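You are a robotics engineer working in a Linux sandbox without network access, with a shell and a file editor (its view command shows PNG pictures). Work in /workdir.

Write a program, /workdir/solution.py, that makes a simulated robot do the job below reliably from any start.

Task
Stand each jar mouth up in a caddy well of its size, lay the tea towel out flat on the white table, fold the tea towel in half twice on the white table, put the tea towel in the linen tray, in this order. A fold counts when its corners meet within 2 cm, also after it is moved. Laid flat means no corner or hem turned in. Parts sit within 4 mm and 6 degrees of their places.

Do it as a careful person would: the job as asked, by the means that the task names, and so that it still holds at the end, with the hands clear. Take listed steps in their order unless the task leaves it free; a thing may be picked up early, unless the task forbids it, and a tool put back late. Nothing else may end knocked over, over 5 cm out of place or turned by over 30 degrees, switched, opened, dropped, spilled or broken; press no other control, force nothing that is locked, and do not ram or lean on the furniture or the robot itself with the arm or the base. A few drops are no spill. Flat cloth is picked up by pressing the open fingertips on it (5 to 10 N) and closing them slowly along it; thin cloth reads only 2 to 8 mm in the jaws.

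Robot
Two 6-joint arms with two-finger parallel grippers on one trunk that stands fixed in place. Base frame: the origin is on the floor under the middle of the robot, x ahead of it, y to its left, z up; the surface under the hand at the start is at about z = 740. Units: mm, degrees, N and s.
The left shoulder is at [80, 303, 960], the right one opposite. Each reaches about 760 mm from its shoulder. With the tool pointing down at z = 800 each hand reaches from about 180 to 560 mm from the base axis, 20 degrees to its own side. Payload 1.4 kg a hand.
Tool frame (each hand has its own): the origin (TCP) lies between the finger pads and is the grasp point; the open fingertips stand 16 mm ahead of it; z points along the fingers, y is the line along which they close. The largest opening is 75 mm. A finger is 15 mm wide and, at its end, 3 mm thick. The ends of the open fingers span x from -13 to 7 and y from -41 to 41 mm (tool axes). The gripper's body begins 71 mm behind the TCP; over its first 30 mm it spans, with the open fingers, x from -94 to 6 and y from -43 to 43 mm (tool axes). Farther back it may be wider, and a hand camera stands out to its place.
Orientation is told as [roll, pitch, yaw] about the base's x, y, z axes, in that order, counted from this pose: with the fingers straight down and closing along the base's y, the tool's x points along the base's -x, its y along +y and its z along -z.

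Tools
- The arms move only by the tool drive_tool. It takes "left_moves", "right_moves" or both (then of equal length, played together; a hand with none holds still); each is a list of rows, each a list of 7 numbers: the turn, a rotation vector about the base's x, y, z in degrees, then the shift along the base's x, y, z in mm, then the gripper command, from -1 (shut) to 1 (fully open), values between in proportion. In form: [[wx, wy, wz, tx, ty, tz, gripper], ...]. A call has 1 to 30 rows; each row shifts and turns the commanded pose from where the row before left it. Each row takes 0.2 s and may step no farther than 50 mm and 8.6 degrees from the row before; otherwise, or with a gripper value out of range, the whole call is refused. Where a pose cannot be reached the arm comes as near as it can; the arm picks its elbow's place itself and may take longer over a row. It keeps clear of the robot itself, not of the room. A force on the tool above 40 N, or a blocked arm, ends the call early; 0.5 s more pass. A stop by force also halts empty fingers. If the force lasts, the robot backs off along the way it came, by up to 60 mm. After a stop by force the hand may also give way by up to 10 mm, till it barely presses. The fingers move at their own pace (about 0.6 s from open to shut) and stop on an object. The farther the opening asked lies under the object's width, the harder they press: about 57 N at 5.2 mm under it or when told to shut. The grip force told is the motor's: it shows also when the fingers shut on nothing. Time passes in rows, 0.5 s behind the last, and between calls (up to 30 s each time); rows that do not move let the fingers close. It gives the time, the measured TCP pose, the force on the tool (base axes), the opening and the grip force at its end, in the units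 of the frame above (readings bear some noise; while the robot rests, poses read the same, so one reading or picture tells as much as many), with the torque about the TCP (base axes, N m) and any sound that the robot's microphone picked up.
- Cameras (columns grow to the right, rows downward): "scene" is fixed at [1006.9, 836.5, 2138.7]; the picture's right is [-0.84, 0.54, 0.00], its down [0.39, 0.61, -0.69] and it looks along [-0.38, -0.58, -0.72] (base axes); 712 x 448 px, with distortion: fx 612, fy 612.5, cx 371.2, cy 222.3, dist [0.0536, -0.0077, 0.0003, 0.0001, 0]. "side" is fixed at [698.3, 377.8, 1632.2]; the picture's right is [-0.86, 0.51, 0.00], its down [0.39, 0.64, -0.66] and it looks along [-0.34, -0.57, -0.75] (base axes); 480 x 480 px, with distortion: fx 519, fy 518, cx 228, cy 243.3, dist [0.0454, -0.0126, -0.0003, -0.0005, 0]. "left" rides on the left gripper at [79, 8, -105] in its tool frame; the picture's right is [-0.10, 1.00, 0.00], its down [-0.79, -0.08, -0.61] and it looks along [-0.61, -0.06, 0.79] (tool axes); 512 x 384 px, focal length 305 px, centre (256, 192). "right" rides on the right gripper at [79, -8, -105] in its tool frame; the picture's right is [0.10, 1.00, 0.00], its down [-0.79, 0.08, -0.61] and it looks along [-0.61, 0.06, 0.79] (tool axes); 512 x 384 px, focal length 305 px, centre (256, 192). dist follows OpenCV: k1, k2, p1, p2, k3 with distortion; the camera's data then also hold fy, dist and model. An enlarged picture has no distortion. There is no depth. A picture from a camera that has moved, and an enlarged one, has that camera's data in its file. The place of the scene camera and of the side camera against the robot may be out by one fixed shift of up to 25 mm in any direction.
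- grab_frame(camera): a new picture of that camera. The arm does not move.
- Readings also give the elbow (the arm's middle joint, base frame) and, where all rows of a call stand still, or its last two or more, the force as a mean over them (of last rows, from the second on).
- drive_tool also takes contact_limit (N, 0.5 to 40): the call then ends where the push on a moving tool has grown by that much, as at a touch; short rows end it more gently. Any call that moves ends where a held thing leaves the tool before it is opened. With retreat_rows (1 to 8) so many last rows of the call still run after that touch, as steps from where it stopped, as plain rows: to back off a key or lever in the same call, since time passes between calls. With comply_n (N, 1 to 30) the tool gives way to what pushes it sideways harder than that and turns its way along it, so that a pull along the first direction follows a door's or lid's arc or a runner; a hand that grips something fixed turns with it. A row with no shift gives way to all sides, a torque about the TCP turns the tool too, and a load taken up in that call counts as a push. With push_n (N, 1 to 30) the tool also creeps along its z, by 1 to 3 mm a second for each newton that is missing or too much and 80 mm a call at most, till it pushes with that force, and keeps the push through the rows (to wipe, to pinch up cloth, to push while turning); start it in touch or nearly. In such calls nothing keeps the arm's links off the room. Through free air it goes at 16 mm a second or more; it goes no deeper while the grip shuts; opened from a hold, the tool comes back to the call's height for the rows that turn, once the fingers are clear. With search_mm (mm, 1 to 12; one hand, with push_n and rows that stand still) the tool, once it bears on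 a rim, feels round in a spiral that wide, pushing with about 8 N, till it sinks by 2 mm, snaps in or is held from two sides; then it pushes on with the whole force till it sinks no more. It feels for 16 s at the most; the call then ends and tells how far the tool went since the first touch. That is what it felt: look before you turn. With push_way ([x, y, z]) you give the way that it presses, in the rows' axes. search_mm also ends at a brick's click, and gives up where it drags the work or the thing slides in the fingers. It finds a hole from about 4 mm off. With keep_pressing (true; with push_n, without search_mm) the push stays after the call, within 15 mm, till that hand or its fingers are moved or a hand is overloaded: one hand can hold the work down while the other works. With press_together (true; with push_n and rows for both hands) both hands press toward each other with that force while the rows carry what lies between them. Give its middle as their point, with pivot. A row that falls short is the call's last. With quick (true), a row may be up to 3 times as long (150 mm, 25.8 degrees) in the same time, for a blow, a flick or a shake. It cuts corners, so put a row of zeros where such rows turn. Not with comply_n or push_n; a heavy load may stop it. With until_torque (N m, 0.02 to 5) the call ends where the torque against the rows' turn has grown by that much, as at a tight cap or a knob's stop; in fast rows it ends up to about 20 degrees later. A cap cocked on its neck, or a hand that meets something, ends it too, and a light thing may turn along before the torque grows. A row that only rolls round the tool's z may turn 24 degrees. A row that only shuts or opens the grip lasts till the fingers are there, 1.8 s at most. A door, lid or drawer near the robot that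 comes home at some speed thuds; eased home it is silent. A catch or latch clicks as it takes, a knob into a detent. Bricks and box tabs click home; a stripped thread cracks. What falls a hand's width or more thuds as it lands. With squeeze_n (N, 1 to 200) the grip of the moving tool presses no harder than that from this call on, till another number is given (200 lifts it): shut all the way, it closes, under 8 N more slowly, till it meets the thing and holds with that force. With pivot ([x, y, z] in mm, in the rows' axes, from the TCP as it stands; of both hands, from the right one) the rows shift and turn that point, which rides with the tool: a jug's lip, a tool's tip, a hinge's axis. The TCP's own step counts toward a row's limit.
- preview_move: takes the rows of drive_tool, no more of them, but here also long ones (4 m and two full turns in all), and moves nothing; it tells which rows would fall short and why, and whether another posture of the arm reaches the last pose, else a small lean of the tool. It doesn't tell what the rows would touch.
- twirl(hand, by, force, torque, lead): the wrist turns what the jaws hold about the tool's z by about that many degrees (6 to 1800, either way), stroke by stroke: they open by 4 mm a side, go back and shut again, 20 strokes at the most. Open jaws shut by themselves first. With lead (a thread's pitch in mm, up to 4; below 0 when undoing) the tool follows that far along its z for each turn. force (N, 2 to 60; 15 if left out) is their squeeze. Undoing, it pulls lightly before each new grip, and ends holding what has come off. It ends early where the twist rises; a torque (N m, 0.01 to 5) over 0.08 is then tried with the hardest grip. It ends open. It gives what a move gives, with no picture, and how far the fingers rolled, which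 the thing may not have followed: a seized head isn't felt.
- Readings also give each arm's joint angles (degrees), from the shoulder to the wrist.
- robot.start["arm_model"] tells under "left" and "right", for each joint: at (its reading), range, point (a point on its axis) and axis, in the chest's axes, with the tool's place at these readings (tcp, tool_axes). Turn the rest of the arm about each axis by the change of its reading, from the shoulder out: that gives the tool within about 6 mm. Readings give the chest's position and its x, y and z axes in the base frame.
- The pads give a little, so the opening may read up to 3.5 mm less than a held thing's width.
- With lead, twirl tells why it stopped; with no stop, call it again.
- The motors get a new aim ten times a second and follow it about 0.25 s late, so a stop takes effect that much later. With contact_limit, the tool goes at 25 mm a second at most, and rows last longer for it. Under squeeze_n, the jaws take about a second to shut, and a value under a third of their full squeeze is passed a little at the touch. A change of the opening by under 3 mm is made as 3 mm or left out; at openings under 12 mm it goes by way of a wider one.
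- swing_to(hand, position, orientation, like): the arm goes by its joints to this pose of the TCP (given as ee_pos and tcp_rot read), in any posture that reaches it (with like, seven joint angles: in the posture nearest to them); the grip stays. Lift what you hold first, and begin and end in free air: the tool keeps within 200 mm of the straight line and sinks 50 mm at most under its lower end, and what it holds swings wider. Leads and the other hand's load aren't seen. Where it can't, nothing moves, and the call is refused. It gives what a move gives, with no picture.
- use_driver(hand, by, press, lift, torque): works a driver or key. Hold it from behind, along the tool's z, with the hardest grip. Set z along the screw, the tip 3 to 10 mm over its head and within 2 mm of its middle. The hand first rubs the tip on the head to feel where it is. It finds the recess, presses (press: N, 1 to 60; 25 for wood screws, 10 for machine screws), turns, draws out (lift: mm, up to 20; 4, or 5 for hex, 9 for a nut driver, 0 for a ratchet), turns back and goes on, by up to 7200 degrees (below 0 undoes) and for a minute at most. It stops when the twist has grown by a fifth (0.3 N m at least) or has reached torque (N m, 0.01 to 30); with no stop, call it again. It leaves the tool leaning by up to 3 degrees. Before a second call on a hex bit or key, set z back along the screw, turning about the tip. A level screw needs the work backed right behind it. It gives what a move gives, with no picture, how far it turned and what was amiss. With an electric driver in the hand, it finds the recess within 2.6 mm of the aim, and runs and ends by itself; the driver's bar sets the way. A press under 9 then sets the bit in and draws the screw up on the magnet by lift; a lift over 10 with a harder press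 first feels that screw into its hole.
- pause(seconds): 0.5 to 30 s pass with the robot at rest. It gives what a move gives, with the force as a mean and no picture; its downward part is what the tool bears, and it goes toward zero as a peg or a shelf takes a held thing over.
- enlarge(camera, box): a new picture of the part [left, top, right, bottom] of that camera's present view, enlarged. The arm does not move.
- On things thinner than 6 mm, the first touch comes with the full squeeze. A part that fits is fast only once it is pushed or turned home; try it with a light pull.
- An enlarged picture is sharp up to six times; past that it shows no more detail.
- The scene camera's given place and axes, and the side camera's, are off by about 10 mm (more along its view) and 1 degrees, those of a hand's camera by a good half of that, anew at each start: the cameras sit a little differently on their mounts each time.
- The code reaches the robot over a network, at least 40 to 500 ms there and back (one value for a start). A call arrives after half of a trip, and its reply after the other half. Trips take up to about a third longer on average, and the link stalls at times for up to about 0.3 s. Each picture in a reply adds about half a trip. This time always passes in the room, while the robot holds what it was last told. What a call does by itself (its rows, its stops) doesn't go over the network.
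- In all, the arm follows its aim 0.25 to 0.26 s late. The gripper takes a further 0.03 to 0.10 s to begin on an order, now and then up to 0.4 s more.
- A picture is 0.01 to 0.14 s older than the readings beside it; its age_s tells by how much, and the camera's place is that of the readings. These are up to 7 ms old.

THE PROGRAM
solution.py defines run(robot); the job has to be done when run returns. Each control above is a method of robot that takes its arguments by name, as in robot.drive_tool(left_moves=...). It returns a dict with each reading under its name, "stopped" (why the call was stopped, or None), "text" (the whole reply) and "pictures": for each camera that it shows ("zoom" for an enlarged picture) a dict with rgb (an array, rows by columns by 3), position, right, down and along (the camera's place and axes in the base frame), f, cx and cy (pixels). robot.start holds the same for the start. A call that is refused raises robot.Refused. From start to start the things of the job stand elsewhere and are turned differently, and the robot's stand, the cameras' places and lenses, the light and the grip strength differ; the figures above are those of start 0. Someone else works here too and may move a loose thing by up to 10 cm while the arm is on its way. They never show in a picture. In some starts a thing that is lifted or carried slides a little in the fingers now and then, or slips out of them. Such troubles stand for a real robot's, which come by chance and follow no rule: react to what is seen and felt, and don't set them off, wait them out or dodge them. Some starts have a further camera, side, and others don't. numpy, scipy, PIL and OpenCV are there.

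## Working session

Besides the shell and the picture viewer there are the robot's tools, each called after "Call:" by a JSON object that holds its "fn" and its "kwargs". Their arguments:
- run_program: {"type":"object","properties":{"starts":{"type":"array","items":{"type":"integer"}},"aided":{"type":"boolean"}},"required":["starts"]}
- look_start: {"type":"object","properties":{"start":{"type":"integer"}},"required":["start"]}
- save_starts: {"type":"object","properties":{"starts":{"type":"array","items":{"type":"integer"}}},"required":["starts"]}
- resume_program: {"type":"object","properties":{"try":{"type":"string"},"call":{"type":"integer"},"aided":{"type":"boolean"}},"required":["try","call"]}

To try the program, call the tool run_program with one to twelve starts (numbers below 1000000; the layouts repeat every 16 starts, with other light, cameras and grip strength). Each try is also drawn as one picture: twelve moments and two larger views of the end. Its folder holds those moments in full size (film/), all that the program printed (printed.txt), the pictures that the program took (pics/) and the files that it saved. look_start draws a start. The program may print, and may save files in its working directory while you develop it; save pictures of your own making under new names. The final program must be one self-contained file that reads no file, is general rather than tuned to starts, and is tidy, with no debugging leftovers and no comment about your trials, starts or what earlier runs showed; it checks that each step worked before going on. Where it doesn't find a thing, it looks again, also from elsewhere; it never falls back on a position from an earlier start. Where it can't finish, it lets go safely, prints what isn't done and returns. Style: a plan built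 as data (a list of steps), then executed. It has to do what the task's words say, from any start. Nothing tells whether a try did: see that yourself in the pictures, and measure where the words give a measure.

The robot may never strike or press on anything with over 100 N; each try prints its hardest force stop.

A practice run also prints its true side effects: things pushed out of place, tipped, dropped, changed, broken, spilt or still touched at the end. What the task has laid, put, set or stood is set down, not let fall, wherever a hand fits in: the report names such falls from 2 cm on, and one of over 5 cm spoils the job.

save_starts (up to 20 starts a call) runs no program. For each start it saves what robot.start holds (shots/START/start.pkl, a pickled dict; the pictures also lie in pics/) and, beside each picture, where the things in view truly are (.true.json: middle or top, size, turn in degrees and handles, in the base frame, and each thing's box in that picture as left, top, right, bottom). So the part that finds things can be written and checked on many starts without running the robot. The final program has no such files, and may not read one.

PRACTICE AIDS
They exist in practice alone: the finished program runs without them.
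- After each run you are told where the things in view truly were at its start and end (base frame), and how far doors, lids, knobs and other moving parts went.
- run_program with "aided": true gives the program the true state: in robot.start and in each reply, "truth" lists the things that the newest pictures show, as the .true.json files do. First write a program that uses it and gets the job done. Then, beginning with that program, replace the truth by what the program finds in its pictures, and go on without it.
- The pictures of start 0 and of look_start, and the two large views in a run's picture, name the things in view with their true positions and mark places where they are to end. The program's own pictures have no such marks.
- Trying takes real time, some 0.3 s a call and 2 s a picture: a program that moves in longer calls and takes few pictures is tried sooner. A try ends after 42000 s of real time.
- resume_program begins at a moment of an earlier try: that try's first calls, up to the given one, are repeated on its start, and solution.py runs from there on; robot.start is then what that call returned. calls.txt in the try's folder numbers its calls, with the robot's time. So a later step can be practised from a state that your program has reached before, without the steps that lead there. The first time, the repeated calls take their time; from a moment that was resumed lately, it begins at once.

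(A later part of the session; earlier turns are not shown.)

```bash
cd /workdir; cat dev/kit6.py dev/x_r.py dev/kit3.py dev/harness.py dev/x_full.py
```

```text
NUDGE=Pinch(opening=40,lead=0,strictness=40,within=2.5,drop=1,force=6,firmness=30)
class Nudge(Haul):
    def run(self,towel):
        (arm,)=self.arms; pull=self.pulls[arm]; kind=pull.kind
        self.station.park(self.rig.other(arm)); self.hover([arm]); self.press([arm],kind.force)
        film(self.station,None,[arm.name+'!'],'down'); say(' down',(arm.tip-pull.track[0]).round(1),'cant %.1f'%(-np.arcsin(arm.pose[1][2,1]*np.sign(arm.pose[1][:,1]@heading(pull.outward[0])))/DEG),state(self.station)[0])
        with suppress(Slip): self.rig.send({arm:[arm.aim]*3},np.linspace(kind.opening,kind.opening-pull.by,4)[1:])
        film(self.station,None,[arm.name+'!'],'shut'); say(' shut',(arm.tip-pull.track[0]).round(1),grips(self),state(self.station)[0])
        with suppress(Slip): self.rig.follow({arm:arm.shift_tip(np.tile(arm.joints,(3,1)),np.outer([15,40,HOVER],UP))},speed=.4,rest=2)
        film(self.station,None,[arm.name+'!'],'up'); say(' up',*state(self.station))
def plan_nudge(corners,hems,k,shift,thick=2.,gmax=60):
    """corners bottom to top; hems = two inward unit vectors"""
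    own=(corners-corners[0])@hems.T; g=np.stack(np.meshgrid(*[np.arange(-50.,110,2)]*2),-1).reshape(-1,2)
    def top(p):
        ins=(p[:,None]>own).all(-1); return np.where(ins,np.arange(len(own)),-1).max(1),ins.sum(1)
    best=None
    for turn in (0,-10,10,-20,20):
        d=unit(hems@(turn_about(2,turn*DEG)@shift)); n=np.array([-d[1],d[0]]); foot=[a*d+b*n for a in(-4,4) for b in(-7,7)]
        okp=np.all([top(g+f)[0]==k for f in foot],0)
        for gap in np.arange(20,gmax,2.):
            q=g+gap*d; tq=np.array([top(q+f)[0] for f in foot]); ok=okp&(tq<k).all(0)&(tq>=0).all(0)
            if not ok.any(): continue
            room=np.zeros(len(g))
            for s in np.arange(2,40,2.): room+=2*(top(q-s*d)[0]<k)*(room>=s-2)
            by=np.minimum(np.minimum(room-2,norm(shift)),gap-16)
            cost=np.where(ok,gap*.3+.15*norm(g-own[k]-18)+2*(norm(shift)-by)+.3*abs(turn),1e9); i=cost.argmin()
            if not best or cost[i]<best[0]: best=cost[i],corners[0]+(g[i]+gap*d/2)@hems,d@hems,gap,by[i],(top(g[i:i+1])[1]-top(q[i:i+1])[1])[0]*thick
    return best
def nudge(st,corners,hems,k,shift,force=6,thick=2.,arms=None):
    b=plan_nudge(corners,hems,k,shift,thick)
    if not b: say('no nudge'); return
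    _,spot,d,gap,by,step=b; kind=replace(NUDGE,opening=gap-3,force=force,cant=np.arctan(step/(gap-by/2))); spot=at_height(spot,TABLE_Z+2.)
    opts=[Option(reach_cost(st.room,a,spot),[Pull(a,kind,np.array([spot,spot]),np.full(2,bearing(d)),10*UP)],Nudge) for a in arms or st.arms]
    h=best_haul(st,opts); say('NUDGE layer',k,'shift',shift[:2].round(),'spot',spot[:2].round(),'d',d[:2].round(2),'gap',gap,'by',by,'step',step,h and round(h.cost,1))
    if h: h.pulls[h.arms[0]].by=by; h.run(None)
def stack_hems(tw,c):
    i=norm(tw.corners-c).argmin(); p=tw.corner_patches(UP)[i]; a=unit(p.hems[0]-left_of(p.hems[1])); return np.array([a,left_of(a)])
def nudge_at(st,spot,d,gap,by,cant,force):
    kind=replace(NUDGE,opening=gap-3,force=force,cant=cant*DEG); spot=at_height(spot,TABLE_Z+2.)
    h=best_haul(st,[Option(reach_cost(st.room,a,spot),[Pull(a,kind,np.array([spot,spot]),np.full(2,bearing(d)),10*UP)],Nudge) for a in st.arms[:1]])
    say('NUDGE',spot[:2].round(),'gap',gap,'by',by,'cant',cant,'force',force); h.pulls[h.arms[0]].by=by; h.run(None)
def experiment(robot):
    global TOWING_PINCH
    st=take_over(robot,'/workdir/runs/076_start34/t343.pk'); watch_work(st,True); lenient(); globals()['CLOSE_UPS']=False
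    tw=see_towel(st,st.room.towel); order=[3,2,1,0]; C=lambda: towel_truth(st,SPY)[order]
    n=variant()
    TOWING_PINCH=[replace(TOWING_PINCH,cant=10*DEG),replace(TOWING_PINCH,opening=42,lead=21,depth=24,cant=14*DEG,force=6),replace(TOWING_PINCH,opening=72,lead=0,depth=0,cant=0*DEG,force=12)][n]
    ob=Oblong(tw.corners,np.array([0,-1.,0]),UP)
    opts=towings(st,ob)
    if n==2:
        for o in opts: p=o.pulls[0]; p.track[:,:2]-=(16*heading(p.outward))[:,:2]; p.outward=p.outward+np.pi/2
    h=best_haul(st,opts); h.run(tw)
    film(st,surroundings(st.room.tray.middle,140),['side'],'end'); film(st,surroundings(C().mean(0),60),['scene','side'],'end')
    say('STACK',gaps(C()))
def towel_truth(st,robot):
    t=robot.known['tea towel']; f=truth_map(st,robot)
    return np.array([f(c) for c in t['own_corners']])
def draw_towel(st,tw,name,true=None,haul=None):
    g=Grid(tw.middle,280,1.25); im=np.dstack([g.merge(tw.views,CLOTH_Z,lambda c:c[...,k]) for k in (2,1,0)])
    im=np.ascontiguousarray(np.clip(im*1.1,0,255).astype(np.uint8)); P=lambda p:tuple(g.to_cells(p).round().astype(int).tolist())
    for p in tw.outline: cv2.circle(im,P(p),0,(0,255,255),1)
    for a,b,al in [(h.start,h.end,h.alignment) for h in tw.hems()]:
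        cv2.line(im,P(a),P(b),(0,200,0) if al>.4 else (0,0,255),1); cv2.putText(im,'%.0f %.2f'%(norm(b-a),al),P((a+b)/2-left_of(unit(b-a))*25-[40,0,0]),0,.45,(0,0,0),1)
    if true is not None:
        for k,c in enumerate(true): cv2.circle(im,P(c),3,(255,0,255),-1); cv2.putText(im,'%d:%.0f'%(k,c[2]-740),P(c),0,.45,(255,0,255),1)
    if haul:
        for p in haul.pulls.values(): u=heading(p.outward[0])*p.kind.opening/2; s=p.track[0]+p.kind.lead*heading(p.outward[0]); cv2.line(im,P(s-u),P(s+u),(0,100,255),3); cv2.line(im,P(p.track[0]),P(p.track[-1]),(0,100,255),1)
    cv2.putText(im,name[:-4],(3,14),0,.5,(0,0,220),1); cv2.imwrite(name,im)
def kind_name(k): return next((n for n,v in globals().items() if isinstance(v,Pinch) and (v.opening,v.lead,v.drop)==(k.opening,k.lead,k.drop)),'?').replace('_PINCH','')
def show_haul(h):
    return '%s %s c%.1f gap%.0f turn%.0f '%(type(h).__name__,kind_name(h.pulls[h.arms[0]].kind),h.cost,min(h.mutual_gap,999),h.turn/DEG)+' '.join('%s %s>%s'%(p.arm.name[0],p.track[0,:2].astype(int),p.track[-1,:2].astype(int)) for p in h.pulls.values())
def restore(robot,path):
    import types
    m=types.ModuleType('sol'); sys.modules['sol']=m; m.__dict__.update({k:v for k,v in globals().items() if isinstance(v,type)})
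    st,known=pickle.load(open(path,'rb')); st.rig.robot=robot; robot.known={**known,**robot.known}; return st
def take_over(robot,path):
    st=restore(robot,path)
    for a in st.arms: a.take(robot.start); a.opening=a.width; st.rig.resync(a)
    return st
FILM=[]; CLOSE_UPS=True
def film(st,around,cams,label='',name='film1.png',cols=5):
    for c in cams:
        v=st.look(st.cameras[c.strip('!')]) if c.endswith('!') else st.look(st.cameras[c],around) if c in st.cameras else None
        im=np.zeros((234,312,3),np.uint8)
        if v:
            x=v.rgb[0:255,86:426] if c.endswith('!') else v.rgb; k=min(312/x.shape[1],234/x.shape[0]); x=cv2.resize(x,None,fx=k,fy=k,interpolation=cv2.INTER_AREA)[:234,:312]; im[:x.shape[0],:x.shape[1]]=x[...,::-1]
        cv2.putText(im,f'{label} {c}',(3,14),0,.5,(0,0,220),1); FILM.append(im)
    r=FILM+[0*FILM[0]]*(-len(FILM)%cols); cv2.imwrite(name,np.vstack([np.hstack(r[i:i+cols]) for i in range(0,len(r),cols)]))
def local(c,way): return ((c-c.mean(0))@np.array([way,left_of(way),UP]).T).round().astype(int).tolist()
def gaps(c):
    d=norm(c[:,None]-c); return [int(round(d[i,j])) for i,j in ((0,1),(3,2),(0,3),(1,2),(0,2),(1,3))]
def state(st):
    if not SPY.truth: return ()
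    c=towel_truth(st,SPY); return (c-[0,0,740]).round().astype(int).tolist(),gaps(c)
def grips(h): return [(a.name[0],a.width,round(a.grip_force)) for a in h.arms]
def variant():
    n=int(open('/tmp/variant').read()); open('/tmp/variant','w').write(str(n+1)); say('VARIANT',n); return n
def watch_work(st,filming=True):
    """logging around the real code"""
    def seen(tw,*a,**k):
        tw.tag='t%03d'%SPY.n; c=towel_truth(st,SPY) if SPY.truth else None; draw_towel(st,tw,tw.tag+'.png',c); st.last_towel=tw
        r=tw.tag,'area %.2f seen %.2f rag %.0f'%(tw.area/TOWEL_AREA,tw.share_seen,tw.raggedness),'sides',side_lengths(tw.corners).round()
        if SPY.truth: r+=('true',gaps(c),(c[:,2]-740).round(),'err',norm(tw.corners[:,None,:2]-c[:,:2]).min(0).round(),SPY.known['tea towel'].get('lies_open'))
        save(st,tw.tag)
        if tw.raggedness<25 and CLOSE_UPS:
            for q in tw.corners:
                for a in st.arms:
                    cam=st.cameras[a.name]
                    if cam.clear_of_fingers(q[None],a.camera(a.joints[None]),10).all(): st.look(cam,surroundings(q,55))
        return r
    trace('see_towel',seen)
    def sighted(s,h,arm):
        mark=h.pulls[arm].mark; t=''
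        if not mark: return ...
        if SPY.truth: c=towel_truth(st,SPY); t=((c[np.argsort(norm(c-mark.corner))[:2]]-mark.corner)@mark.hems.T).round().tolist()
        return arm.name,(mark.hems@s).round(1),'true corners',t
    trace('sight',sighted,Haul)
    def shot(h,label,cams):
        if filming and not isinstance(h,Slide) and (filming!='folds' or h.pulls[h.arms[0]].kind.strictness>3): film(st,surroundings(at_height(np.mean([p.track[-1] for p in h.pulls.values()],0),TABLE_Z),190),cams,label)
    miss=lambda h,arms,k:[(a.tip-a.tip_at(h.posture(a,k))).round().astype(int).tolist() for a in arms]
    trace('pinch',lambda r,h,arms:(shot(h,'shut',[arms[0].name+'!']),miss(h,arms,1),grips(h),*state(st))[1:],Haul)
    trace('gather',lambda r,h,arms,k:...,Haul)
    trace('carry',lambda r,h:(miss(h,h.arms,-2),grips(h),*state(st)),Haul)
    def wrap_run(C):
        old=C.run
        def run(h,towel):
            say('HAUL',show_haul(h))
            if getattr(towel,'tag',0) and C is not Hooking: draw_towel(st,towel,towel.tag+'.png',towel_truth(st,SPY) if SPY.truth else None,h)
            try: old(h,towel)
            except Trouble as e: say('haul TROUBLE',e); raise
            shot(h,'free',[h.arms[0].name+'!'] if C is Hooking else ['scene'])
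            if SPY.truth:
                way=unit(at_height(h.pulls[h.arms[-1]].sweep,0.)+1e-6); c=towel_truth(st,SPY); say('done',*state(st),grips(h) if C is Hooking else '',('local',local(c,way)) if np.ptp(c,axis=0).max()<80 else '')
        C.run=run
    for C in (Haul,Slide,Hooking,Doubling): wrap_run(C)
    trace('send',lambda r,*a,**k:r and r[:150] or ...,Rig)
def lenient():
    FLAT.least=(285,365); FLAT.raggedness=20; HALVED.least,HALVED.most,HALVED.raggedness=(170,285),(215,335),25
    QUARTERED.least,QUARTERED.most,QUARTERED.raggedness=(110,140),(200,240),40
import sys,os,time,pickle,traceback,resource
np.set_printoptions(precision=2,suppress=True,linewidth=200)
class Spy:
    def __init__(s,robot):
        s.robot=robot; s.start=robot.start; s.Refused=robot.Refused; s.t0=time.time(); s.n=0; s.time=0; s.truth=robot.start.get('truth'); s.known={t['name']:t for t in s.truth or []}
        s.f=open('log.pk','wb'); s.note('start',{},robot.start)
    def note(s,name,k,r):
        r=dict(r); r['pictures']={c:dict(p,rgb=cv2.imencode('.png',p['rgb'],[cv2.IMWRITE_PNG_COMPRESSION,1])[1]) for c,p in r.get('pictures',{}).items()}
        pickle.dump((name,k,r),s.f); s.f.flush()
    def __getattr__(s,name):
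        def call(**k):
            r=getattr(s.robot,name)(**k); s.n+=1; s.time=r.get('time',s.time); s.truth=r.get('truth') or s.truth; s.last=r; s.known.update({t['name']:t for t in s.truth or []})
            s.note(name,k,r); return r
        return call
    def thing(s,n): return [t for t in s.truth or [] if n in t['name']]
def say(*a):
    print('[%d %.0fs r%.0f c%.0f]'%(SPY.n,SPY.time,time.time()-SPY.t0,time.process_time()),*a,flush=True)
def startno(): return int(os.getcwd().split('start')[-1].split('_')[0])
def trace(name,show=lambda r,*a,**k:r,owner=None):
    f=getattr(owner,name) if owner else globals()[name]
    def g(*a,**k):
        try: r=f(*a,**k)
        except Trouble as e: say(name,'TROUBLE',e); raise
        t=show(r,*a,**k)
        if t is not ...: say(name,t)
        return r
    if owner: setattr(owner,name,g)
    else: globals()[name]=g
real_run=globals().get('run')
def run(robot):
    global SPY
    SPY=Spy(robot); sys.stdout=open('out.txt','w')
    try: experiment(SPY)
    except Exception: print(traceback.format_exc())
    say('END maxrss',resource.getrusage(resource.RUSAGE_SELF).ru_maxrss//1024)
def dump(obj,name):
    import types
    m=types.ModuleType('sol'); sys.modules['sol']=m
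    for k,v in list(globals().items()):
        if isinstance(v,type) and v.__module__ in('<run_path>','__main__','sol'): v.__module__='sol'; setattr(m,k,v)
    pickle.dump(obj,open(name,'wb'))
def save(st,name):
    r=st.rig.robot; st.rig.robot=None; t=st.__dict__.pop('last_towel',None); dump((st,SPY.known),name+'.pk'); st.rig.robot=r; st.last_towel=t; say('SAVED',name,'after call',SPY.n)
TIME_CAP=6600
class Enough(Exception): pass
def instrument(robot,st):
    if robot.truth: trace_jars(robot,st)
    watch_work(st,'folds')
    old=TowelWork.haul
    def haul(self,choices):
        if time.time()-SPY.t0>TIME_CAP: raise Enough()
        return old(self,choices)
    TowelWork.haul=haul
    trace('better_places',lambda r,*a:[(round(c),m[:2].round(),round(bearing(ax[:,0])/DEG)) for c,m,ax in r] or ...)
    trace('has_moved',lambda r,*a:r or ...,Towel)
    if robot.truth:
        plain,vetoed=FLAT.fits,[]
        def fits(tw):
            if not plain(tw): return False
            if tw.tag in vetoed: return False
            c=towel_truth(st,SPY)
            if len(vetoed)<2 and (norm(tw.corners[:,None,:2]-c[:,:2]).min(0).max()>16 or c[:,2].max()>754) and not hasattr(st,'flat_done'):
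                vetoed.append(tw.tag); say('VETO flat'); return False
            st.flat_done=True; return True
        FLAT.fits=fits
def experiment(robot):
    plain=make_plan
    def traced_plan(st):
        instrument(robot,st); plan=plain(st)
        for k,step in enumerate(plan):
            def action(f=step.action,step=step,k=k):
                say('STEP',step.aim)
                try: f()
                except Trouble as e: say('STEP FAILED',e); raise
                except Enough: raise
                except Exception: print(traceback.format_exc()); raise
                save(st,'step%d'%k)
            step.action=action
        return plan
    globals()['make_plan']=traced_plan
    lenient()
    try: real_run(robot)
    except Enough: say('ENOUGH')
```

```bash
cd /workdir; sed -n 22,48p src/72_towel_haul.py; cat src/10_arm.py src/20_rig.py; cat src/45_room.py src/50_station.py
```

```text
    drop: float
    depth: float = 35.0
    drag: float = 70.0
    force: float = 4.0
    bulk: float = 1.4
    cant: float = 0.0
    firmness: float = 1.0


CORNER_PINCH = Pinch(opening=54, lead=27, strictness=3, within=6, drop=28, cant=2.5 * DEG)
TIP_PINCH = Pinch(opening=70, lead=35, strictness=0.5, within=10, drop=28, depth=52, cant=3 * DEG)
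TOP_LAYER_PINCH = Pinch(opening=42, lead=0, strictness=3, within=4, drop=25)
MIDDLE_PINCH = Pinch(opening=42, lead=0, strictness=6, within=2.5, drop=13, drag=120, force=7)
DOUBLE_CORNER_PINCH = Pinch(opening=64, lead=32, strictness=6, within=3, drop=20, force=6, bulk=1, cant=3.2 * DEG, firmness=5)
CREASE_PINCH = Pinch(opening=72, lead=0, strictness=12, within=2.5, drop=10, drag=140, force=8, cant=-3 * DEG)
HOOK = Pinch(opening=46, lead=0, strictness=12, within=1.5, drop=14, cant=58 * DEG, firmness=15)
RESTING_TOUCH = Pinch(opening=14, lead=0, strictness=0.1, within=15, drop=0, force=2)
WIDE_TOUCH = Pinch(opening=70, lead=0, strictness=30, within=8, drop=0, force=2, firmness=30)
TOWING_PINCH = Pinch(opening=54, lead=27, strictness=6, within=4, drop=16, depth=31, force=8, bulk=3, cant=4 * DEG)


@dataclass
class Pull:
    """What one hand does with the towel.

    The fingers meet at the first point of the track, let go at its last point and then move on by
    `sweep`. `outward` is the heading of the line of the fingers that is wanted at each point, and
# --------------------------------------------------------------------------------------------- arm

SHOULDER_OUT, UPPER_ARM, FOREARM, WRIST_LINK = 20.0, 264.0, 252.25, 74.0
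FOREARM_BEND = 13.76 * DEG
WRIST_TO_TCP = np.array([44.0, 0.0, 166.4])
JOINT_LOW = np.array([-146, -86, 24, -87, -87, -117]) * DEG
JOINT_HIGH = np.array([146, 116, 172, 87, 87, 117]) * DEG
JOINT_RESERVE = np.array([6, 5, 7, 3, 5, 3]) * DEG
LEAST_WRIST_OUT = 80.0
STIFFNESS = np.array([80.0, 80.0, 80.0, 10.0, 10.0, 10.0])  # N m per radian of lag
FRICTION_LAG = np.array([0.35, 0.75, 0.5, 0.8, 0.8, 0.85]) * DEG
FRICTION_PER_LOAD = np.array([0, 0.05, 0.08, 0, 0, 0]) * DEG
GEAR_PLAY = np.array([0.19, 0.04, 0.05, 0.08, 0.06, 0.05]) * DEG
SAG_PER_LOAD = np.array([0, 0.05, 0.05, 0.45, 0.45, 0]) * DEG
FULL_OPENING = 75.0
FINGERTIP = np.array([0.0, 0.0, 16.0])
CAMERA_MOUNT = {
    "left": (np.array([79.3, 7.9, -104.7]), from_rotvec(np.array([-28.45, -31.37, 91.73]) * DEG)),
    "right": (np.array([79.3, -7.9, -104.7]), from_rotvec(np.array([-30.55, -27.72, 81.1]) * DEG)),
}

# Balls (x, y, z, radius; tool axes) that cover the hand. A finger's y counts from its pad.
FINGER_BALLS = np.array([
    [-1, 1.5, 13, 3], [4, 2, 6, 3], [-11, 2, 5, 3], [2, 4, -12, 5], [-20, 4, -13, 5],
    [-1, 8, -34, 8], [-36, 8, -33, 8], [-6, 12, -58, 13], [-42, 12, -57, 13], [-80, 12, -61, 13]])
HAND_BALLS = np.array([
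    [-20, -22, -85, 28], [-20, 22, -85, 28], [-68, -22, -85, 28], [-68, 22, -85, 28],
    [-50, 0, -122, 42], [-44, 0, -166, 36], [-44, 0, -205, 38],
    [88, 0, -117, 27], [52, 0, -126, 12], [18, 0, -136, 12]])
LIMB_RADII = np.array([46, 46, 46, 46, 46, 46, 46, 66, 52, 50, 46])
LIMB_SWAY = 8.0
FINGER_COUNT = 2 * len(FINGER_BALLS)
HAND_COUNT = FINGER_COUNT + len(HAND_BALLS)

TRUNK_MIDDLE, TRUNK_HALF = np.array([57.0, 0.0]), np.array([123.0, 463.0])
TRUNK_BOTTOM, TRUNK_TOP = 838.0, 892.0
MAST_PLACE, MAST_RADIUS = np.array([-40.0, 0.0]), 35.0


class Arm:
    """Kinematics of one arm, with what has been learnt of its joints and its camera.

    Joint angles are the true ones unless a name says `read`. The motors' readings differ from
    them by fixed offsets, by sag under gravity and by gear play.
    """

    def __init__(self, name, reading):
        self.name = name
        self.side = 1 if name == "left" else -1
        self.base = np.array([60.0, 300.0 * self.side, 960.0])
        self.offset = np.zeros(6)
        self.mount_error = np.zeros(6)
        self.sense = np.zeros(6)
        self.friction = np.ones(6)
        self.take(reading)
        self.aim = self.read.copy()
        self.opening = self.width

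    def take(self, reading):
        position = np.array(reading[self.name + "_ee_pos"], float)
        turn = Rotation.from_euler("xyz", reading[self.name + "_tcp_rot"], degrees=True)
        self.read = self.inverse(position, turn.as_matrix() @ attitude(0, 0))
        self.angles = list(reading[self.name + "_joint angles"])
        self.width = reading[self.name + "_width"]
        self.grip_force = reading[self.name + "_grip_force"]
        self.force = np.array(reading[self.name + "_ft_force"], float)

    @property
    def joints(self):
        return self.to_true(self.read, self.sense)

    @property
    def pose(self):
        return self.forward(self.joints)

    @property
    def tip(self):
        return self.tip_at(self.joints)

    def tip_at(self, q):
        position, tool = self.forward(q)
        return position + tool @ FINGERTIP

    def to_true(self, read, sense):
        return read + self.offset + SAG_PER_LOAD * self.gravity_load(read) - GEAR_PLAY * sense

    def to_read(self, joints, sense):
        return joints - self.offset - SAG_PER_LOAD * self.gravity_load(joints) + GEAR_PLAY * sense

    def dead_band(self, joints):
        """How far each joint trails its command while it moves."""
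        return self.friction * (FRICTION_LAG + FRICTION_PER_LOAD * abs(self.gravity_load(joints)))

    def chain(self, q):
        """A point on each joint's axis, those axes, and the tool's pose."""
        q = np.moveaxis(np.asarray(q, float), -1, 0)
        swivel = turn_about(2, q[0])
        out, across = swivel[..., 0], swivel[..., 1]

        def link(length, pitch):
            return length * (np.sin(pitch)[..., None] * out + np.cos(pitch)[..., None] * UP)

        shoulder = self.base + SHOULDER_OUT * out
        elbow = shoulder + link(UPPER_ARM, q[1])
        wrist = elbow + link(FOREARM, q[1] + q[2] - FOREARM_BEND)
        pitched = swivel @ turn_about(1, q[1] + q[2] + q[3])
        hub = wrist + WRIST_LINK * pitched[..., 2]
        tool = pitched @ turn_about(0, q[4]) @ turn_about(2, q[5])
        points = np.stack([self.base + 0 * out, shoulder, elbow, wrist, hub, hub], axis=-2)
        axes = np.stack([swivel[..., 2], across, across, across, pitched[..., 0], tool[..., 2]], -2)
        return points, axes, hub + tool @ WRIST_TO_TCP, tool

    def forward(self, q):
        return self.chain(q)[2:]

    def inverse(self, position, tool):
        """Joint angles for tool poses; the elbow comes out straight where they are too far."""
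        hub = position - tool @ WRIST_TO_TCP - self.base
        swivel = bearing(hub)
        local = turn_about(2, -swivel) @ tool
        pitch = np.arctan2(local[..., 0, 2], local[..., 2, 2]) % (2 * np.pi)
        out = norm(hub[..., :2]) - SHOULDER_OUT - WRIST_LINK * np.sin(pitch)
        up = hub[..., 2] - WRIST_LINK * np.cos(pitch)
        cosine = (out ** 2 + up ** 2 - UPPER_ARM ** 2 - FOREARM ** 2) / (2 * UPPER_ARM * FOREARM)
        bend = np.arccos(np.clip(cosine, -1, 1))
        shoulder = np.arctan2(out, up) - np.arctan2(
            FOREARM * np.sin(bend), UPPER_ARM + FOREARM * np.cos(bend))
        elbow = bend + FOREARM_BEND
        return np.stack([swivel, shoulder, elbow, pitch - shoulder - elbow,
                         np.arcsin(np.clip(-local[..., 1, 2], -1, 1)),
                         np.arctan2(local[..., 1, 0], local[..., 1, 1])], axis=-1)

    def reach_tip(self, tip, tool):
        """Joint angles that bring the point between the fingertips to `tip`."""
        return self.inverse(tip - tool @ FINGERTIP, tool)

    def shift_tip(self, q, shift):
        """Postures like q with the fingertips shifted; the hand leans over where the joints would run out."""
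        leans = np.outer(np.arange(0, 40, 2), [1, -1]).reshape(-1, *[1] * q.ndim) * DEG
        postures = self.reach_tip(self.tip_at(q) + shift, self.forward(q + leans * np.eye(6)[3])[1])
        slack = np.minimum(self.slack(postures), np.minimum(self.slack(q), 0) - DEG)
        return np.take_along_axis(postures, slack.argmax(axis=0)[None, ..., None], axis=0)[0]

    def slack(self, q):
        """The least angle that any joint has left of its working range; below 0 out of reach."""
        read = q - self.offset
        pitches = np.cumsum(read[..., 1:4], axis=-1) - [0, FOREARM_BEND, 0]
        wrist_out = SHOULDER_OUT + np.sin(pitches) @ [UPPER_ARM, FOREARM, WRIST_LINK]
        ranges = np.minimum(read - JOINT_LOW, JOINT_HIGH - read) - JOINT_RESERVE
        return np.minimum(ranges.min(axis=-1), (wrist_out - LEAST_WRIST_OUT) / UPPER_ARM)

    def jacobian(self, q, point):
        """How a point that rides on the tool shifts, and how the tool turns, with each joint."""
        points, axes, _, _ = self.chain(q)
        return np.vstack([np.cross(axes, point - points).T, axes.T])

    def gravity_load(self, q):
        """The torque of the arm's own weight on each joint, in N m."""
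        points, axes, _, tool = self.chain(q)
        middles = (points[..., 1:4, :] + points[..., 2:5, :]) / 2
        links = [(middles[..., 0, :], 1.5, 2), (middles[..., 1, :], 1.0, 3),
                 (middles[..., 2, :], 0.8, 4), (points[..., 4, :] + 70 * tool[..., 2], 0.8, 6)]
        load = np.zeros(np.shape(q))
        for middle, mass, carriers in links:
            moment = np.cross(middle[..., None, :] - points, -9.81e-3 * mass * UP)
            load[..., :carriers] += (moment * axes).sum(axis=-1)[..., :carriers]
        return load

    def camera_in_tool(self):
        place, axes = CAMERA_MOUNT[self.name]
        return place + self.mount_error[:3], from_rotvec(self.mount_error[3:]) @ axes

    def camera(self, q):
        position, tool = self.forward(q)
        place, axes = self.camera_in_tool()
        return position + tool @ place, tool @ axes

    def balls(self, q, opening):
        """Centres and radii of balls that cover the fingers, the hand and the arm, in this order."""
        points, axes, position, tool = self.chain(q)
        finger = FINGER_BALLS + [0, opening / 2, 0, 0]
        hand = np.vstack([finger, finger * [1, -1, 1, 1], HAND_BALLS])
        shoulder, elbow, wrist, hub = np.moveaxis(points[..., 1:5, :], -2, 0)
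        crest = elbow + 55 * unit(np.cross(wrist - elbow, axes[..., 2, :]))
        limb = [hub - 65 * axes[..., 4, :]]
        limb += [wrist + t * (crest - wrist) for t in np.linspace(0, 1, 6)]
        limb += [elbow + t * (shoulder - elbow) for t in np.linspace(0, 0.6, 4)]
        centres = position[..., None, :] + hand[:, :3] @ np.swapaxes(tool, -1, -2)
        return (np.concatenate([centres, np.stack(limb, axis=-2)], axis=-2),
                np.concatenate([hand[:, 3], LIMB_RADII]))

    def own_gap(self, centres, radii):
        """Distance from the hand to the arm's own shoulder."""
        return (norm(centres - self.base) - radii)[..., :HAND_COUNT].min(axis=-1) - 80


# ------------------------------------------------------------------------------------------ motion

ROW_SHIFT, ROW_TURN, ROWS_PER_CALL = 48.0, 8.3 * DEG, 30


def row_lengths(arm, joints):
    """The length of each step of a joint path, in rows at full speed."""
    position, tool = arm.forward(joints)
    turn = norm(to_rotvec(tool[1:] @ np.swapaxes(tool[:-1], 1, 2)))
    swing = abs(np.diff(joints, axis=0)).max(axis=1) / 1.3
    return np.maximum(norm(np.diff(position, axis=0)) / ROW_SHIFT, np.maximum(turn, swing) / ROW_TURN)


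def resample(values, stations, wanted):
    return np.stack([np.interp(wanted, stations, column) for column in np.transpose(values)], axis=1)


class Rig:
    """Moves the two arms along joint paths, making up for the friction of their soft joints."""

    def __init__(self, robot):
        self.robot = robot
        self.arms = [Arm(name, robot.start) for name in ("left", "right")]

    def other(self, arm):
        return self.arms[arm is self.arms[0]]

    def call(self, control, **arguments):
        try:
            reply = getattr(self.robot, control)(**arguments)
        except self.robot.Refused as refusal:
            raise Trouble(f"{control} was refused: {refusal}") from refusal
        if "left_ee_pos" in reply:
            for arm in self.arms:
                arm.take(reply)
        return reply

    def send(self, aims, openings=None, **options):
        """Commands, for each arm, a series of joint aims (as read), one row each, and perhaps of openings.

        Returns why the arms did not get through it, if they did not.
        """
        series = {}
        for arm, joints in aims.items():
            jaws = np.full(len(joints), arm.opening) if openings is None else openings
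            series[arm] = np.column_stack([[arm.aim, *np.clip(joints, JOINT_LOW, JOINT_HIGH)], [jaws[0], *jaws]])
        while True:
            lengths = np.max([row_lengths(arm, s[:, :6]) for arm, s in series.items()], axis=0)
            if lengths.max() <= 1:
                break
            steps = np.hstack([0] + [i + np.arange(1, n + 1) / n for i, n in enumerate(lengths // 1 + 1)])
            series = {arm: resample(s, np.arange(len(s)), steps) for arm, s in series.items()}
        for first in range(0, len(lengths), ROWS_PER_CALL):
            parts = {arm: s[first:first + ROWS_PER_CALL + 1] for arm, s in series.items()}
            reply = self.call("drive_tool", **options, **{arm.name + "_moves": self.rows(arm, part) for arm, part in parts.items()})
            for arm, part in parts.items():
                arm.aim, arm.opening = part[-1, :6], part[-1, 6]
            fault = reply["stopped"] or next((key for key in reply if "out of reach" in key), None)
            if fault:
                for arm in self.arms:
                    self.resync(arm)
                if "left the tool" in fault:
                    raise Slip("something slipped from the fingers")
                return fault
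        return None

    @staticmethod
    def rows(arm, series):
        position, tool = arm.forward(series[:, :6])
        turns = to_rotvec(tool[1:] @ np.swapaxes(tool[:-1], 1, 2)) / DEG
        grips = np.clip(2 * series[1:, 6] / FULL_OPENING - 1, -1, 1)
        return np.column_stack([turns, np.diff(position, axis=0), grips]).tolist()

    def follow(self, paths, speed=1.0, press=0.0, rest=1, sliding=False, opening=None):
        """Runs equally long joint paths together; `press` is a downward force and `opening` that of the jaws at their end."""
        paths = {arm: np.vstack([arm.joints, path]) for arm, path in paths.items()}
        lengths = np.max([row_lengths(arm, path) for arm, path in paths.items()], axis=0)
        stations = np.concatenate([[0], np.cumsum(lengths + 1e-6)])
        pace = np.concatenate([[0.6], np.ones(int(stations[-1] / (0.92 * speed))), [0.55, 0.2]])
        wanted = stations[-1] * np.cumsum(pace) / pace.sum()
        aims, steady = {}, {}
        for arm, path in paths.items():
            joints = resample(path, stations, wanted)
            senses = self.senses(path[0], joints, arm.sense)
< truncated lines 308-313 >
...tant_values=(0, 1))[:-1]
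        fault = self.send(aims, opening and arm.opening + shares * (opening - arm.opening))
        if fault and any(norm(arm.tip - arm.tip_at(path[-1])) > 35 for arm, path in paths.items()):
            raise Trouble(f"a move fell short: {fault}")
        if not (press or fault):
            for arm, moved in steady.items():
                ratio = (arm.aim - arm.read) * arm.sense / arm.dead_band(arm.read)
                arm.friction[moved] *= np.clip(ratio[moved], 0.6, 1.6) ** 0.2

    @staticmethod
    def senses(start, joints, sense):
        """The direction in which each joint is travelling at each point of a path."""
        farthest, senses = start, []
        for q in joints:
            sense = np.where(abs(q - farthest) > 0.08 * DEG, np.sign(q - farthest), sense)
            farthest = np.where((q - farthest) * sense > 0, q, farthest)
            senses.append(sense)
        return np.array(senses)

    def settle(self, goals, within=1.0, point=FINGERTIP, tries=4):
        """Nudges sticking joints till a point on each tool is that near to where it should be."""
        for _ in range(tries):
            aims = {}
            for arm, goal in goals.items():
                (position, tool), (wanted, axes) = arm.pose, arm.forward(goal)
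                error = goal - arm.joints
                near = norm(position + tool @ point - wanted - axes @ point) < within
                if near and abs(error).max() < within * 0.8 * DEG:
                    continue
                moving = abs(error) > 0.07 * DEG
                sense = np.where(moving, np.sign(error), arm.sense)
                reversal = (sense - arm.sense) * (0.85 * arm.dead_band(goal) + GEAR_PLAY)
                aims[arm] = [arm.aim + moving * error + reversal] * 2
                arm.sense = sense
            if not aims:
                return
            self.send(aims)

    def set_jaws(self, openings, **options):
        for arm, opening in openings.items():
            arm.opening = opening
        self.send({arm: [arm.aim] * 2 for arm in openings}, **options)

    def resync(self, arm):
        """Makes the command known again after a call that has shifted it by itself."""
        position, tool = arm.forward(arm.read)
        angles = Rotation.from_matrix(tool @ attitude(0, 0).T).as_euler("xyz", degrees=True)
        arm.aim, arm.sense = arm.read.copy(), np.zeros(6)
        self.call("swing_to", hand=arm.name, position=position.tolist(), orientation=angles.tolist(),
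                  like=arm.angles)

    def wait(self, seconds):
        self.call("pause", seconds=seconds)


# ---------------------------------------------------------------------------------------- the room

SAFE_RADIUS, SAFE_HEIGHT = 490.0, TABLE_Z + 105


class Room:
    """What is known to stand around the robot."""

    def __init__(self):
        self.table = self.tray = self.caddy = self.jars = None
        self.towel = np.zeros((0, 2))

    @property
    def free_wells(self):
        return [well for well in range(len(WELL_PLACES)) if all(jar.well != well for jar in self.jars)]

    def move_caddy(self, place):
        self.caddy.place[:] = place
        for jar in self.jars:
            if jar.well is not None:
                jar.foot = well_foot(self.caddy, jar.well)

    def from_towel(self, points):
        """Level distance from points to the towel, as it was last seen."""
        return KDTree(self.towel).query(points[..., :2])[0]

    def open_table(self, points):
        """How far the bare table reaches round points on it."""
        return np.min([self.free_space(points), self.tray.outside(points), -self.table.outside(points)], axis=0)

    def before_wall(self, points):
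        """How far points lie short of the wall, which runs along the table's far edge."""
        away = self.table.axes[:, 1] * np.sign(self.table.axes[:, 1] @ self.table.middle)
        return TABLE_HALF[1] - (points - self.table.middle) @ away

    def free_space(self, points, ignore=()):
        """Distance from points to the nearest thing, the table's top aside."""
        height = points[..., 2]
        beside = abs(points[..., :2] - TRUNK_MIDDLE) - TRUNK_HALF
        gaps = [outside_prism(outside_prism(beside[..., 0], beside[..., 1]),
                              np.maximum(height - TRUNK_TOP, TRUNK_BOTTOM - height)),
                norm(points[..., :2] - MAST_PLACE) - MAST_RADIUS - 30]
        if self.table:
            gaps.append(self.before_wall(points))
        if self.caddy and self.caddy not in ignore:
            gaps.append(outside_prism(self.caddy.outside(points), height - CADDY_TOP))
        if self.tray:
            gaps.append(outside_prism(abs(self.tray.outside(points) + 2) - 2, height - TRAY_TOP))
        if self.jars is None:
            gaps.append(height - SAFE_HEIGHT)
        for jar in self.jars or ():
            if jar not in ignore:
                gaps.append(jar.distance(points))
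        return np.min(gaps, axis=0)

    def clearance(self, arm, joints, opening=FULL_OPENING, ignore=(), lift=0.0):
        """Distance from an arm to the nearest thing.

        The fingertips may touch the table, and count as higher by `lift` against all else.
        """
        centres, radii = arm.balls(joints, opening)
        over_table = centres[..., 2] - TABLE_Z + np.where(radii < 6, 25, 0)
        gaps = np.minimum(self.free_space(centres + np.outer(radii < 9, lift * UP), ignore), over_table)
        if not self.table:
            gaps = np.minimum(gaps, SAFE_RADIUS - norm((centres - arm.base)[..., :2]))
        return np.minimum((gaps - radii).min(axis=-1), arm.own_gap(centres, radii))


def gap_between(arm, joints, other, other_joints, openings=(FULL_OPENING, FULL_OPENING)):
    """Distance between the two arms, as they are or, if that is less, as the robot reads them."""
    return np.minimum(*(ball_gap(*arm.balls(joints - share * arm.offset, openings[0]),
                                 *other.balls(other_joints - share * other.offset, openings[1])) for share in (0, 1)))


def ball_gap(mine, my_radii, theirs, their_radii):
    squares = ((mine ** 2).sum(-1)[..., :, None] + (theirs ** 2).sum(-1)[..., None, :]
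               - 2 * mine @ np.swapaxes(theirs, -1, -2))
    sway = LIMB_SWAY * (np.arange(len(my_radii)) >= HAND_COUNT)
    return (np.sqrt(np.maximum(squares, 0)) - (my_radii + sway)[:, None] - their_radii - sway).min(axis=(-1, -2))


# -------------------------------------------------------------------------- getting about, looking

FOLDED = np.array([0, -35, 115, 75, 0, 0]) * DEG


class Station:
    """The robot at its table: safe travel, pictures and the calibration."""

    def __init__(self, robot):
        self.rig, self.random = Rig(robot), np.random.default_rng(0)
        self.arms = self.rig.arms
        hands = {arm.name: arm for arm in self.arms}
        self.cameras = {name: Camera(name, picture, hands.get(name))
                        for name, picture in robot.start["pictures"].items()}
        self.forget()

    def forget(self):
        """Drops all that has been learnt of the room and the cameras."""
        self.room = Room()
        self.fixed = [camera for camera in self.cameras.values() if not camera.arm]
        self.calibration = Calibration(self.arms, self.cameras.values())

    def clearance(self, arm, joints, opening=FULL_OPENING, ignore=()):
        """Distance from an arm to the room and to the other arm as it stands."""
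        other = self.rig.other(arm)
        return np.minimum(self.room.clearance(arm, joints, opening, ignore),
                          gap_between(arm, joints, other, other.joints, (opening, other.width)) - 5)

    def route(self, arm, goal, ignore=()):
        """A joint path to the goal that keeps clear, by way of raised postures if need be."""
        start, opening = arm.joints, max(arm.opening, arm.width)
        ends = self.clearance(arm, np.array([start, goal]), opening, ignore)

        def detours(q):
            position, tool = arm.forward(q)
            poses = [position + 50 * UP, position + 110 * UP, position - 70 * tool[:, 2] + 40 * UP]
            postures = [q] + [arm.inverse(p, tool) for p in poses]
            postures += [q + np.array([swivel * arm.side, -lift, 0, 0, 0, 0]) * DEG
                         for swivel, lift in ((0, 15), (0, 30), (10, 3), (25, 0), (25, 20), (-25, 10))]
            postures += [np.append(q[0] + swivel * arm.side * DEG, FOLDED[1:]) for swivel in (0, 35)]
            return [p for p in postures if p is q or arm.slack(p) > 0]

        def length(vias):
            return abs(np.diff([start, *vias, goal], axis=0)).max(axis=1).sum()

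        narrow = None
        for vias in sorted(itertools.product(detours(start), detours(goal)), key=length):
            legs = zip((start, *vias), (*vias, goal))
            path = np.vstack([np.linspace(a, b, int(abs(b - a).max() / (2.5 * DEG)) + 2) for a, b in legs])
            way = np.concatenate([[0], np.cumsum(norm(np.diff(arm.forward(path)[0], axis=0)))])
            needed = np.minimum(22, np.minimum(ends[0] + 0.1 * way, ends[1] + 0.1 * (way[-1] - way)) - 3)
            gaps = self.clearance(arm, path, opening, ignore)
            if (gaps > needed).all():
                return path
            if narrow is None and (gaps > np.minimum(needed - 3, 10)).all():
                narrow = path
        if narrow is None:
            raise Trouble(f"the {arm.name} arm has no clear way")
        return narrow

    def travel(self, arm, goal, ignore=(), speed=1.0, rest=1):
        if abs(goal - arm.joints).max() > 1.5 * DEG:
            self.rig.follow({arm: self.route(arm, goal, ignore)}, speed, rest=rest)

    def visit(self, arm, postures):
        """Travels to the first of some postures to which there is a clear way; returns its number."""
        for number, posture in enumerate(postures[:6]):
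            try:
                path = self.route(arm, posture)
            except Trouble:
                continue
            if abs(posture - arm.joints).max() > 1.5 * DEG:
                self.rig.follow({arm: path}, rest=2)
            return number
        raise Trouble(f"the {arm.name} arm has no clear way")

    def park(self, *arms, showing=np.zeros((0, 3))):
        """Folds arms away, each where it hides least of some points from the fixed cameras."""
        waiting = list(arms or self.arms)
        for number, arm in enumerate(waiting):
            postures = FOLDED + np.outer([55, 90, 125, 20], [arm.side * DEG, 0, 0, 0, 0, 0])
            centres, radii = arm.balls(postures, arm.width)
            cost = 0.03 * abs(postures - arm.joints).max(axis=1) + [0, 0.03, 0.06, 0.06]
            for camera in self.fixed if len(showing) else ():
                eye = camera.pose()[0]
                beside = norm(np.cross(centres[:, :, None] - eye, unit(showing - eye)))
                cost += (beside < radii[:, None] + 15).any(axis=1).mean(axis=1)
            try:
                self.visit(arm, postures[np.argsort(cost + 9 * (self.clearance(arm, postures) < 25))])
            except Trouble:
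                if number:
                    raise
                waiting += [self.rig.other(arm), arm]

    def let_go(self, *arms):
        """Opens hands and lifts those that are low off whatever is under them."""
        for arm in arms or self.arms:
            if arm.opening < FULL_OPENING:
                self.rig.set_jaws({arm: min(max(arm.width + 18, 45), FULL_OPENING)})
            position, tool = arm.pose
            path = arm.inverse(np.linspace(position, at_height(position, SAFE_HEIGHT + 45), 12), tool)
            path = path[np.minimum.accumulate(arm.slack(path)) > min(arm.slack(arm.joints), 0) - 2 * DEG]
            if position[2] < SAFE_HEIGHT + 35:
                self.rig.follow({arm: path}, speed=0.4)
            arm.opening = FULL_OPENING

    def look(self, camera, around=None):
        """A new view; with points `around`, enlarged to what holds them, or None if they are out of sight."""
        if around is not None:
            pixels = camera.pixels(around, camera.pose())
            low, high = (np.clip(edge, 0, camera.size).astype(int) for edge in (pixels.min(0), pixels.max(0)))
            if (high - low).min() < 12:
                return None
            if (camera.size / (high - low)).min() > 1.3:
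                reply = self.rig.call("enlarge", camera=camera.name, box=[*low.tolist(), *high.tolist()])
                return View(camera, reply["pictures"]["zoom"], self.arms)
        return View(camera, self.rig.call("grab_frame", camera=camera.name)["pictures"][camera.name], self.arms)

    def watch(self, around):
        """Views of some points from the fixed cameras."""
        return [view for view in (self.look(camera, around) for camera in self.fixed) if view]

    def viewpoints(self, arm, points, weights=1.0, margin=15):
        """Clear postures that show much of some points, and how steeply they show each (0: not at all)."""
        camera = self.cameras[arm.name]
        joints = self.random.uniform([-1.1, -0.9, 0.7, 0, -0.6, -1.75], [1.1, 1.2, 2.6, 1.45, 0.6, 1.75], (12000, 6))
        joints[:, 0] += bearing(points.mean(axis=0) - arm.base)
        joints = joints[arm.slack(joints) > 0]
        eyes, axes = arm.camera(joints)
        seen = camera.clear_of_fingers(points, (eyes, axes), margin)
        best = np.argsort(-(seen * weights).sum(axis=1), kind="stable")[:500]
        best = best[self.clearance(arm, joints[best]) > 28]
        sight = unit(eyes[best, None] - points)
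        steepness = seen[best] * sight[..., 2]
        for z in (TRUNK_BOTTOM, TRUNK_TOP):
            crossing = points + sight * (z - points[:, 2:]) / np.maximum(sight[..., 2:], 1e-3)
            steepness *= (abs(crossing[..., :2] - TRUNK_MIDDLE) > TRUNK_HALF).any(axis=-1) | (eyes[best, 2:] < z)
        return joints[best], steepness

    def overlook(self, arms, points, enlarged=False):
        """Views, one for each arm listed, that together show as much of some points as can be."""
        views, times_seen = [], np.zeros(len(points))
        for arm in arms:
            weights = 1 / (1 + 3 * times_seen) ** 2
            joints, steepness = self.viewpoints(arm, points, weights)
            if not steepness.any():
                continue
            gain = np.sqrt(steepness) @ weights * (1 - 0.03 * abs(joints - arm.joints).max(axis=1))
            order = np.argsort(-gain)
            times_seen += steepness[order[self.visit(arm, joints[order])]]
            views.append(self.look(self.cameras[arm.name], surroundings(points, 30) if enlarged else None))
        return [view for view in views if view]


def surroundings(points, margin, rise=0.0):
    """The corners of boxes around points, for choosing what to enlarge."""
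    steps = np.array(list(itertools.product((-margin, margin), (-margin, margin), (0, rise))))
    return (np.reshape(points, (-1, 1, 3)) + steps).reshape(-1, 3)
```

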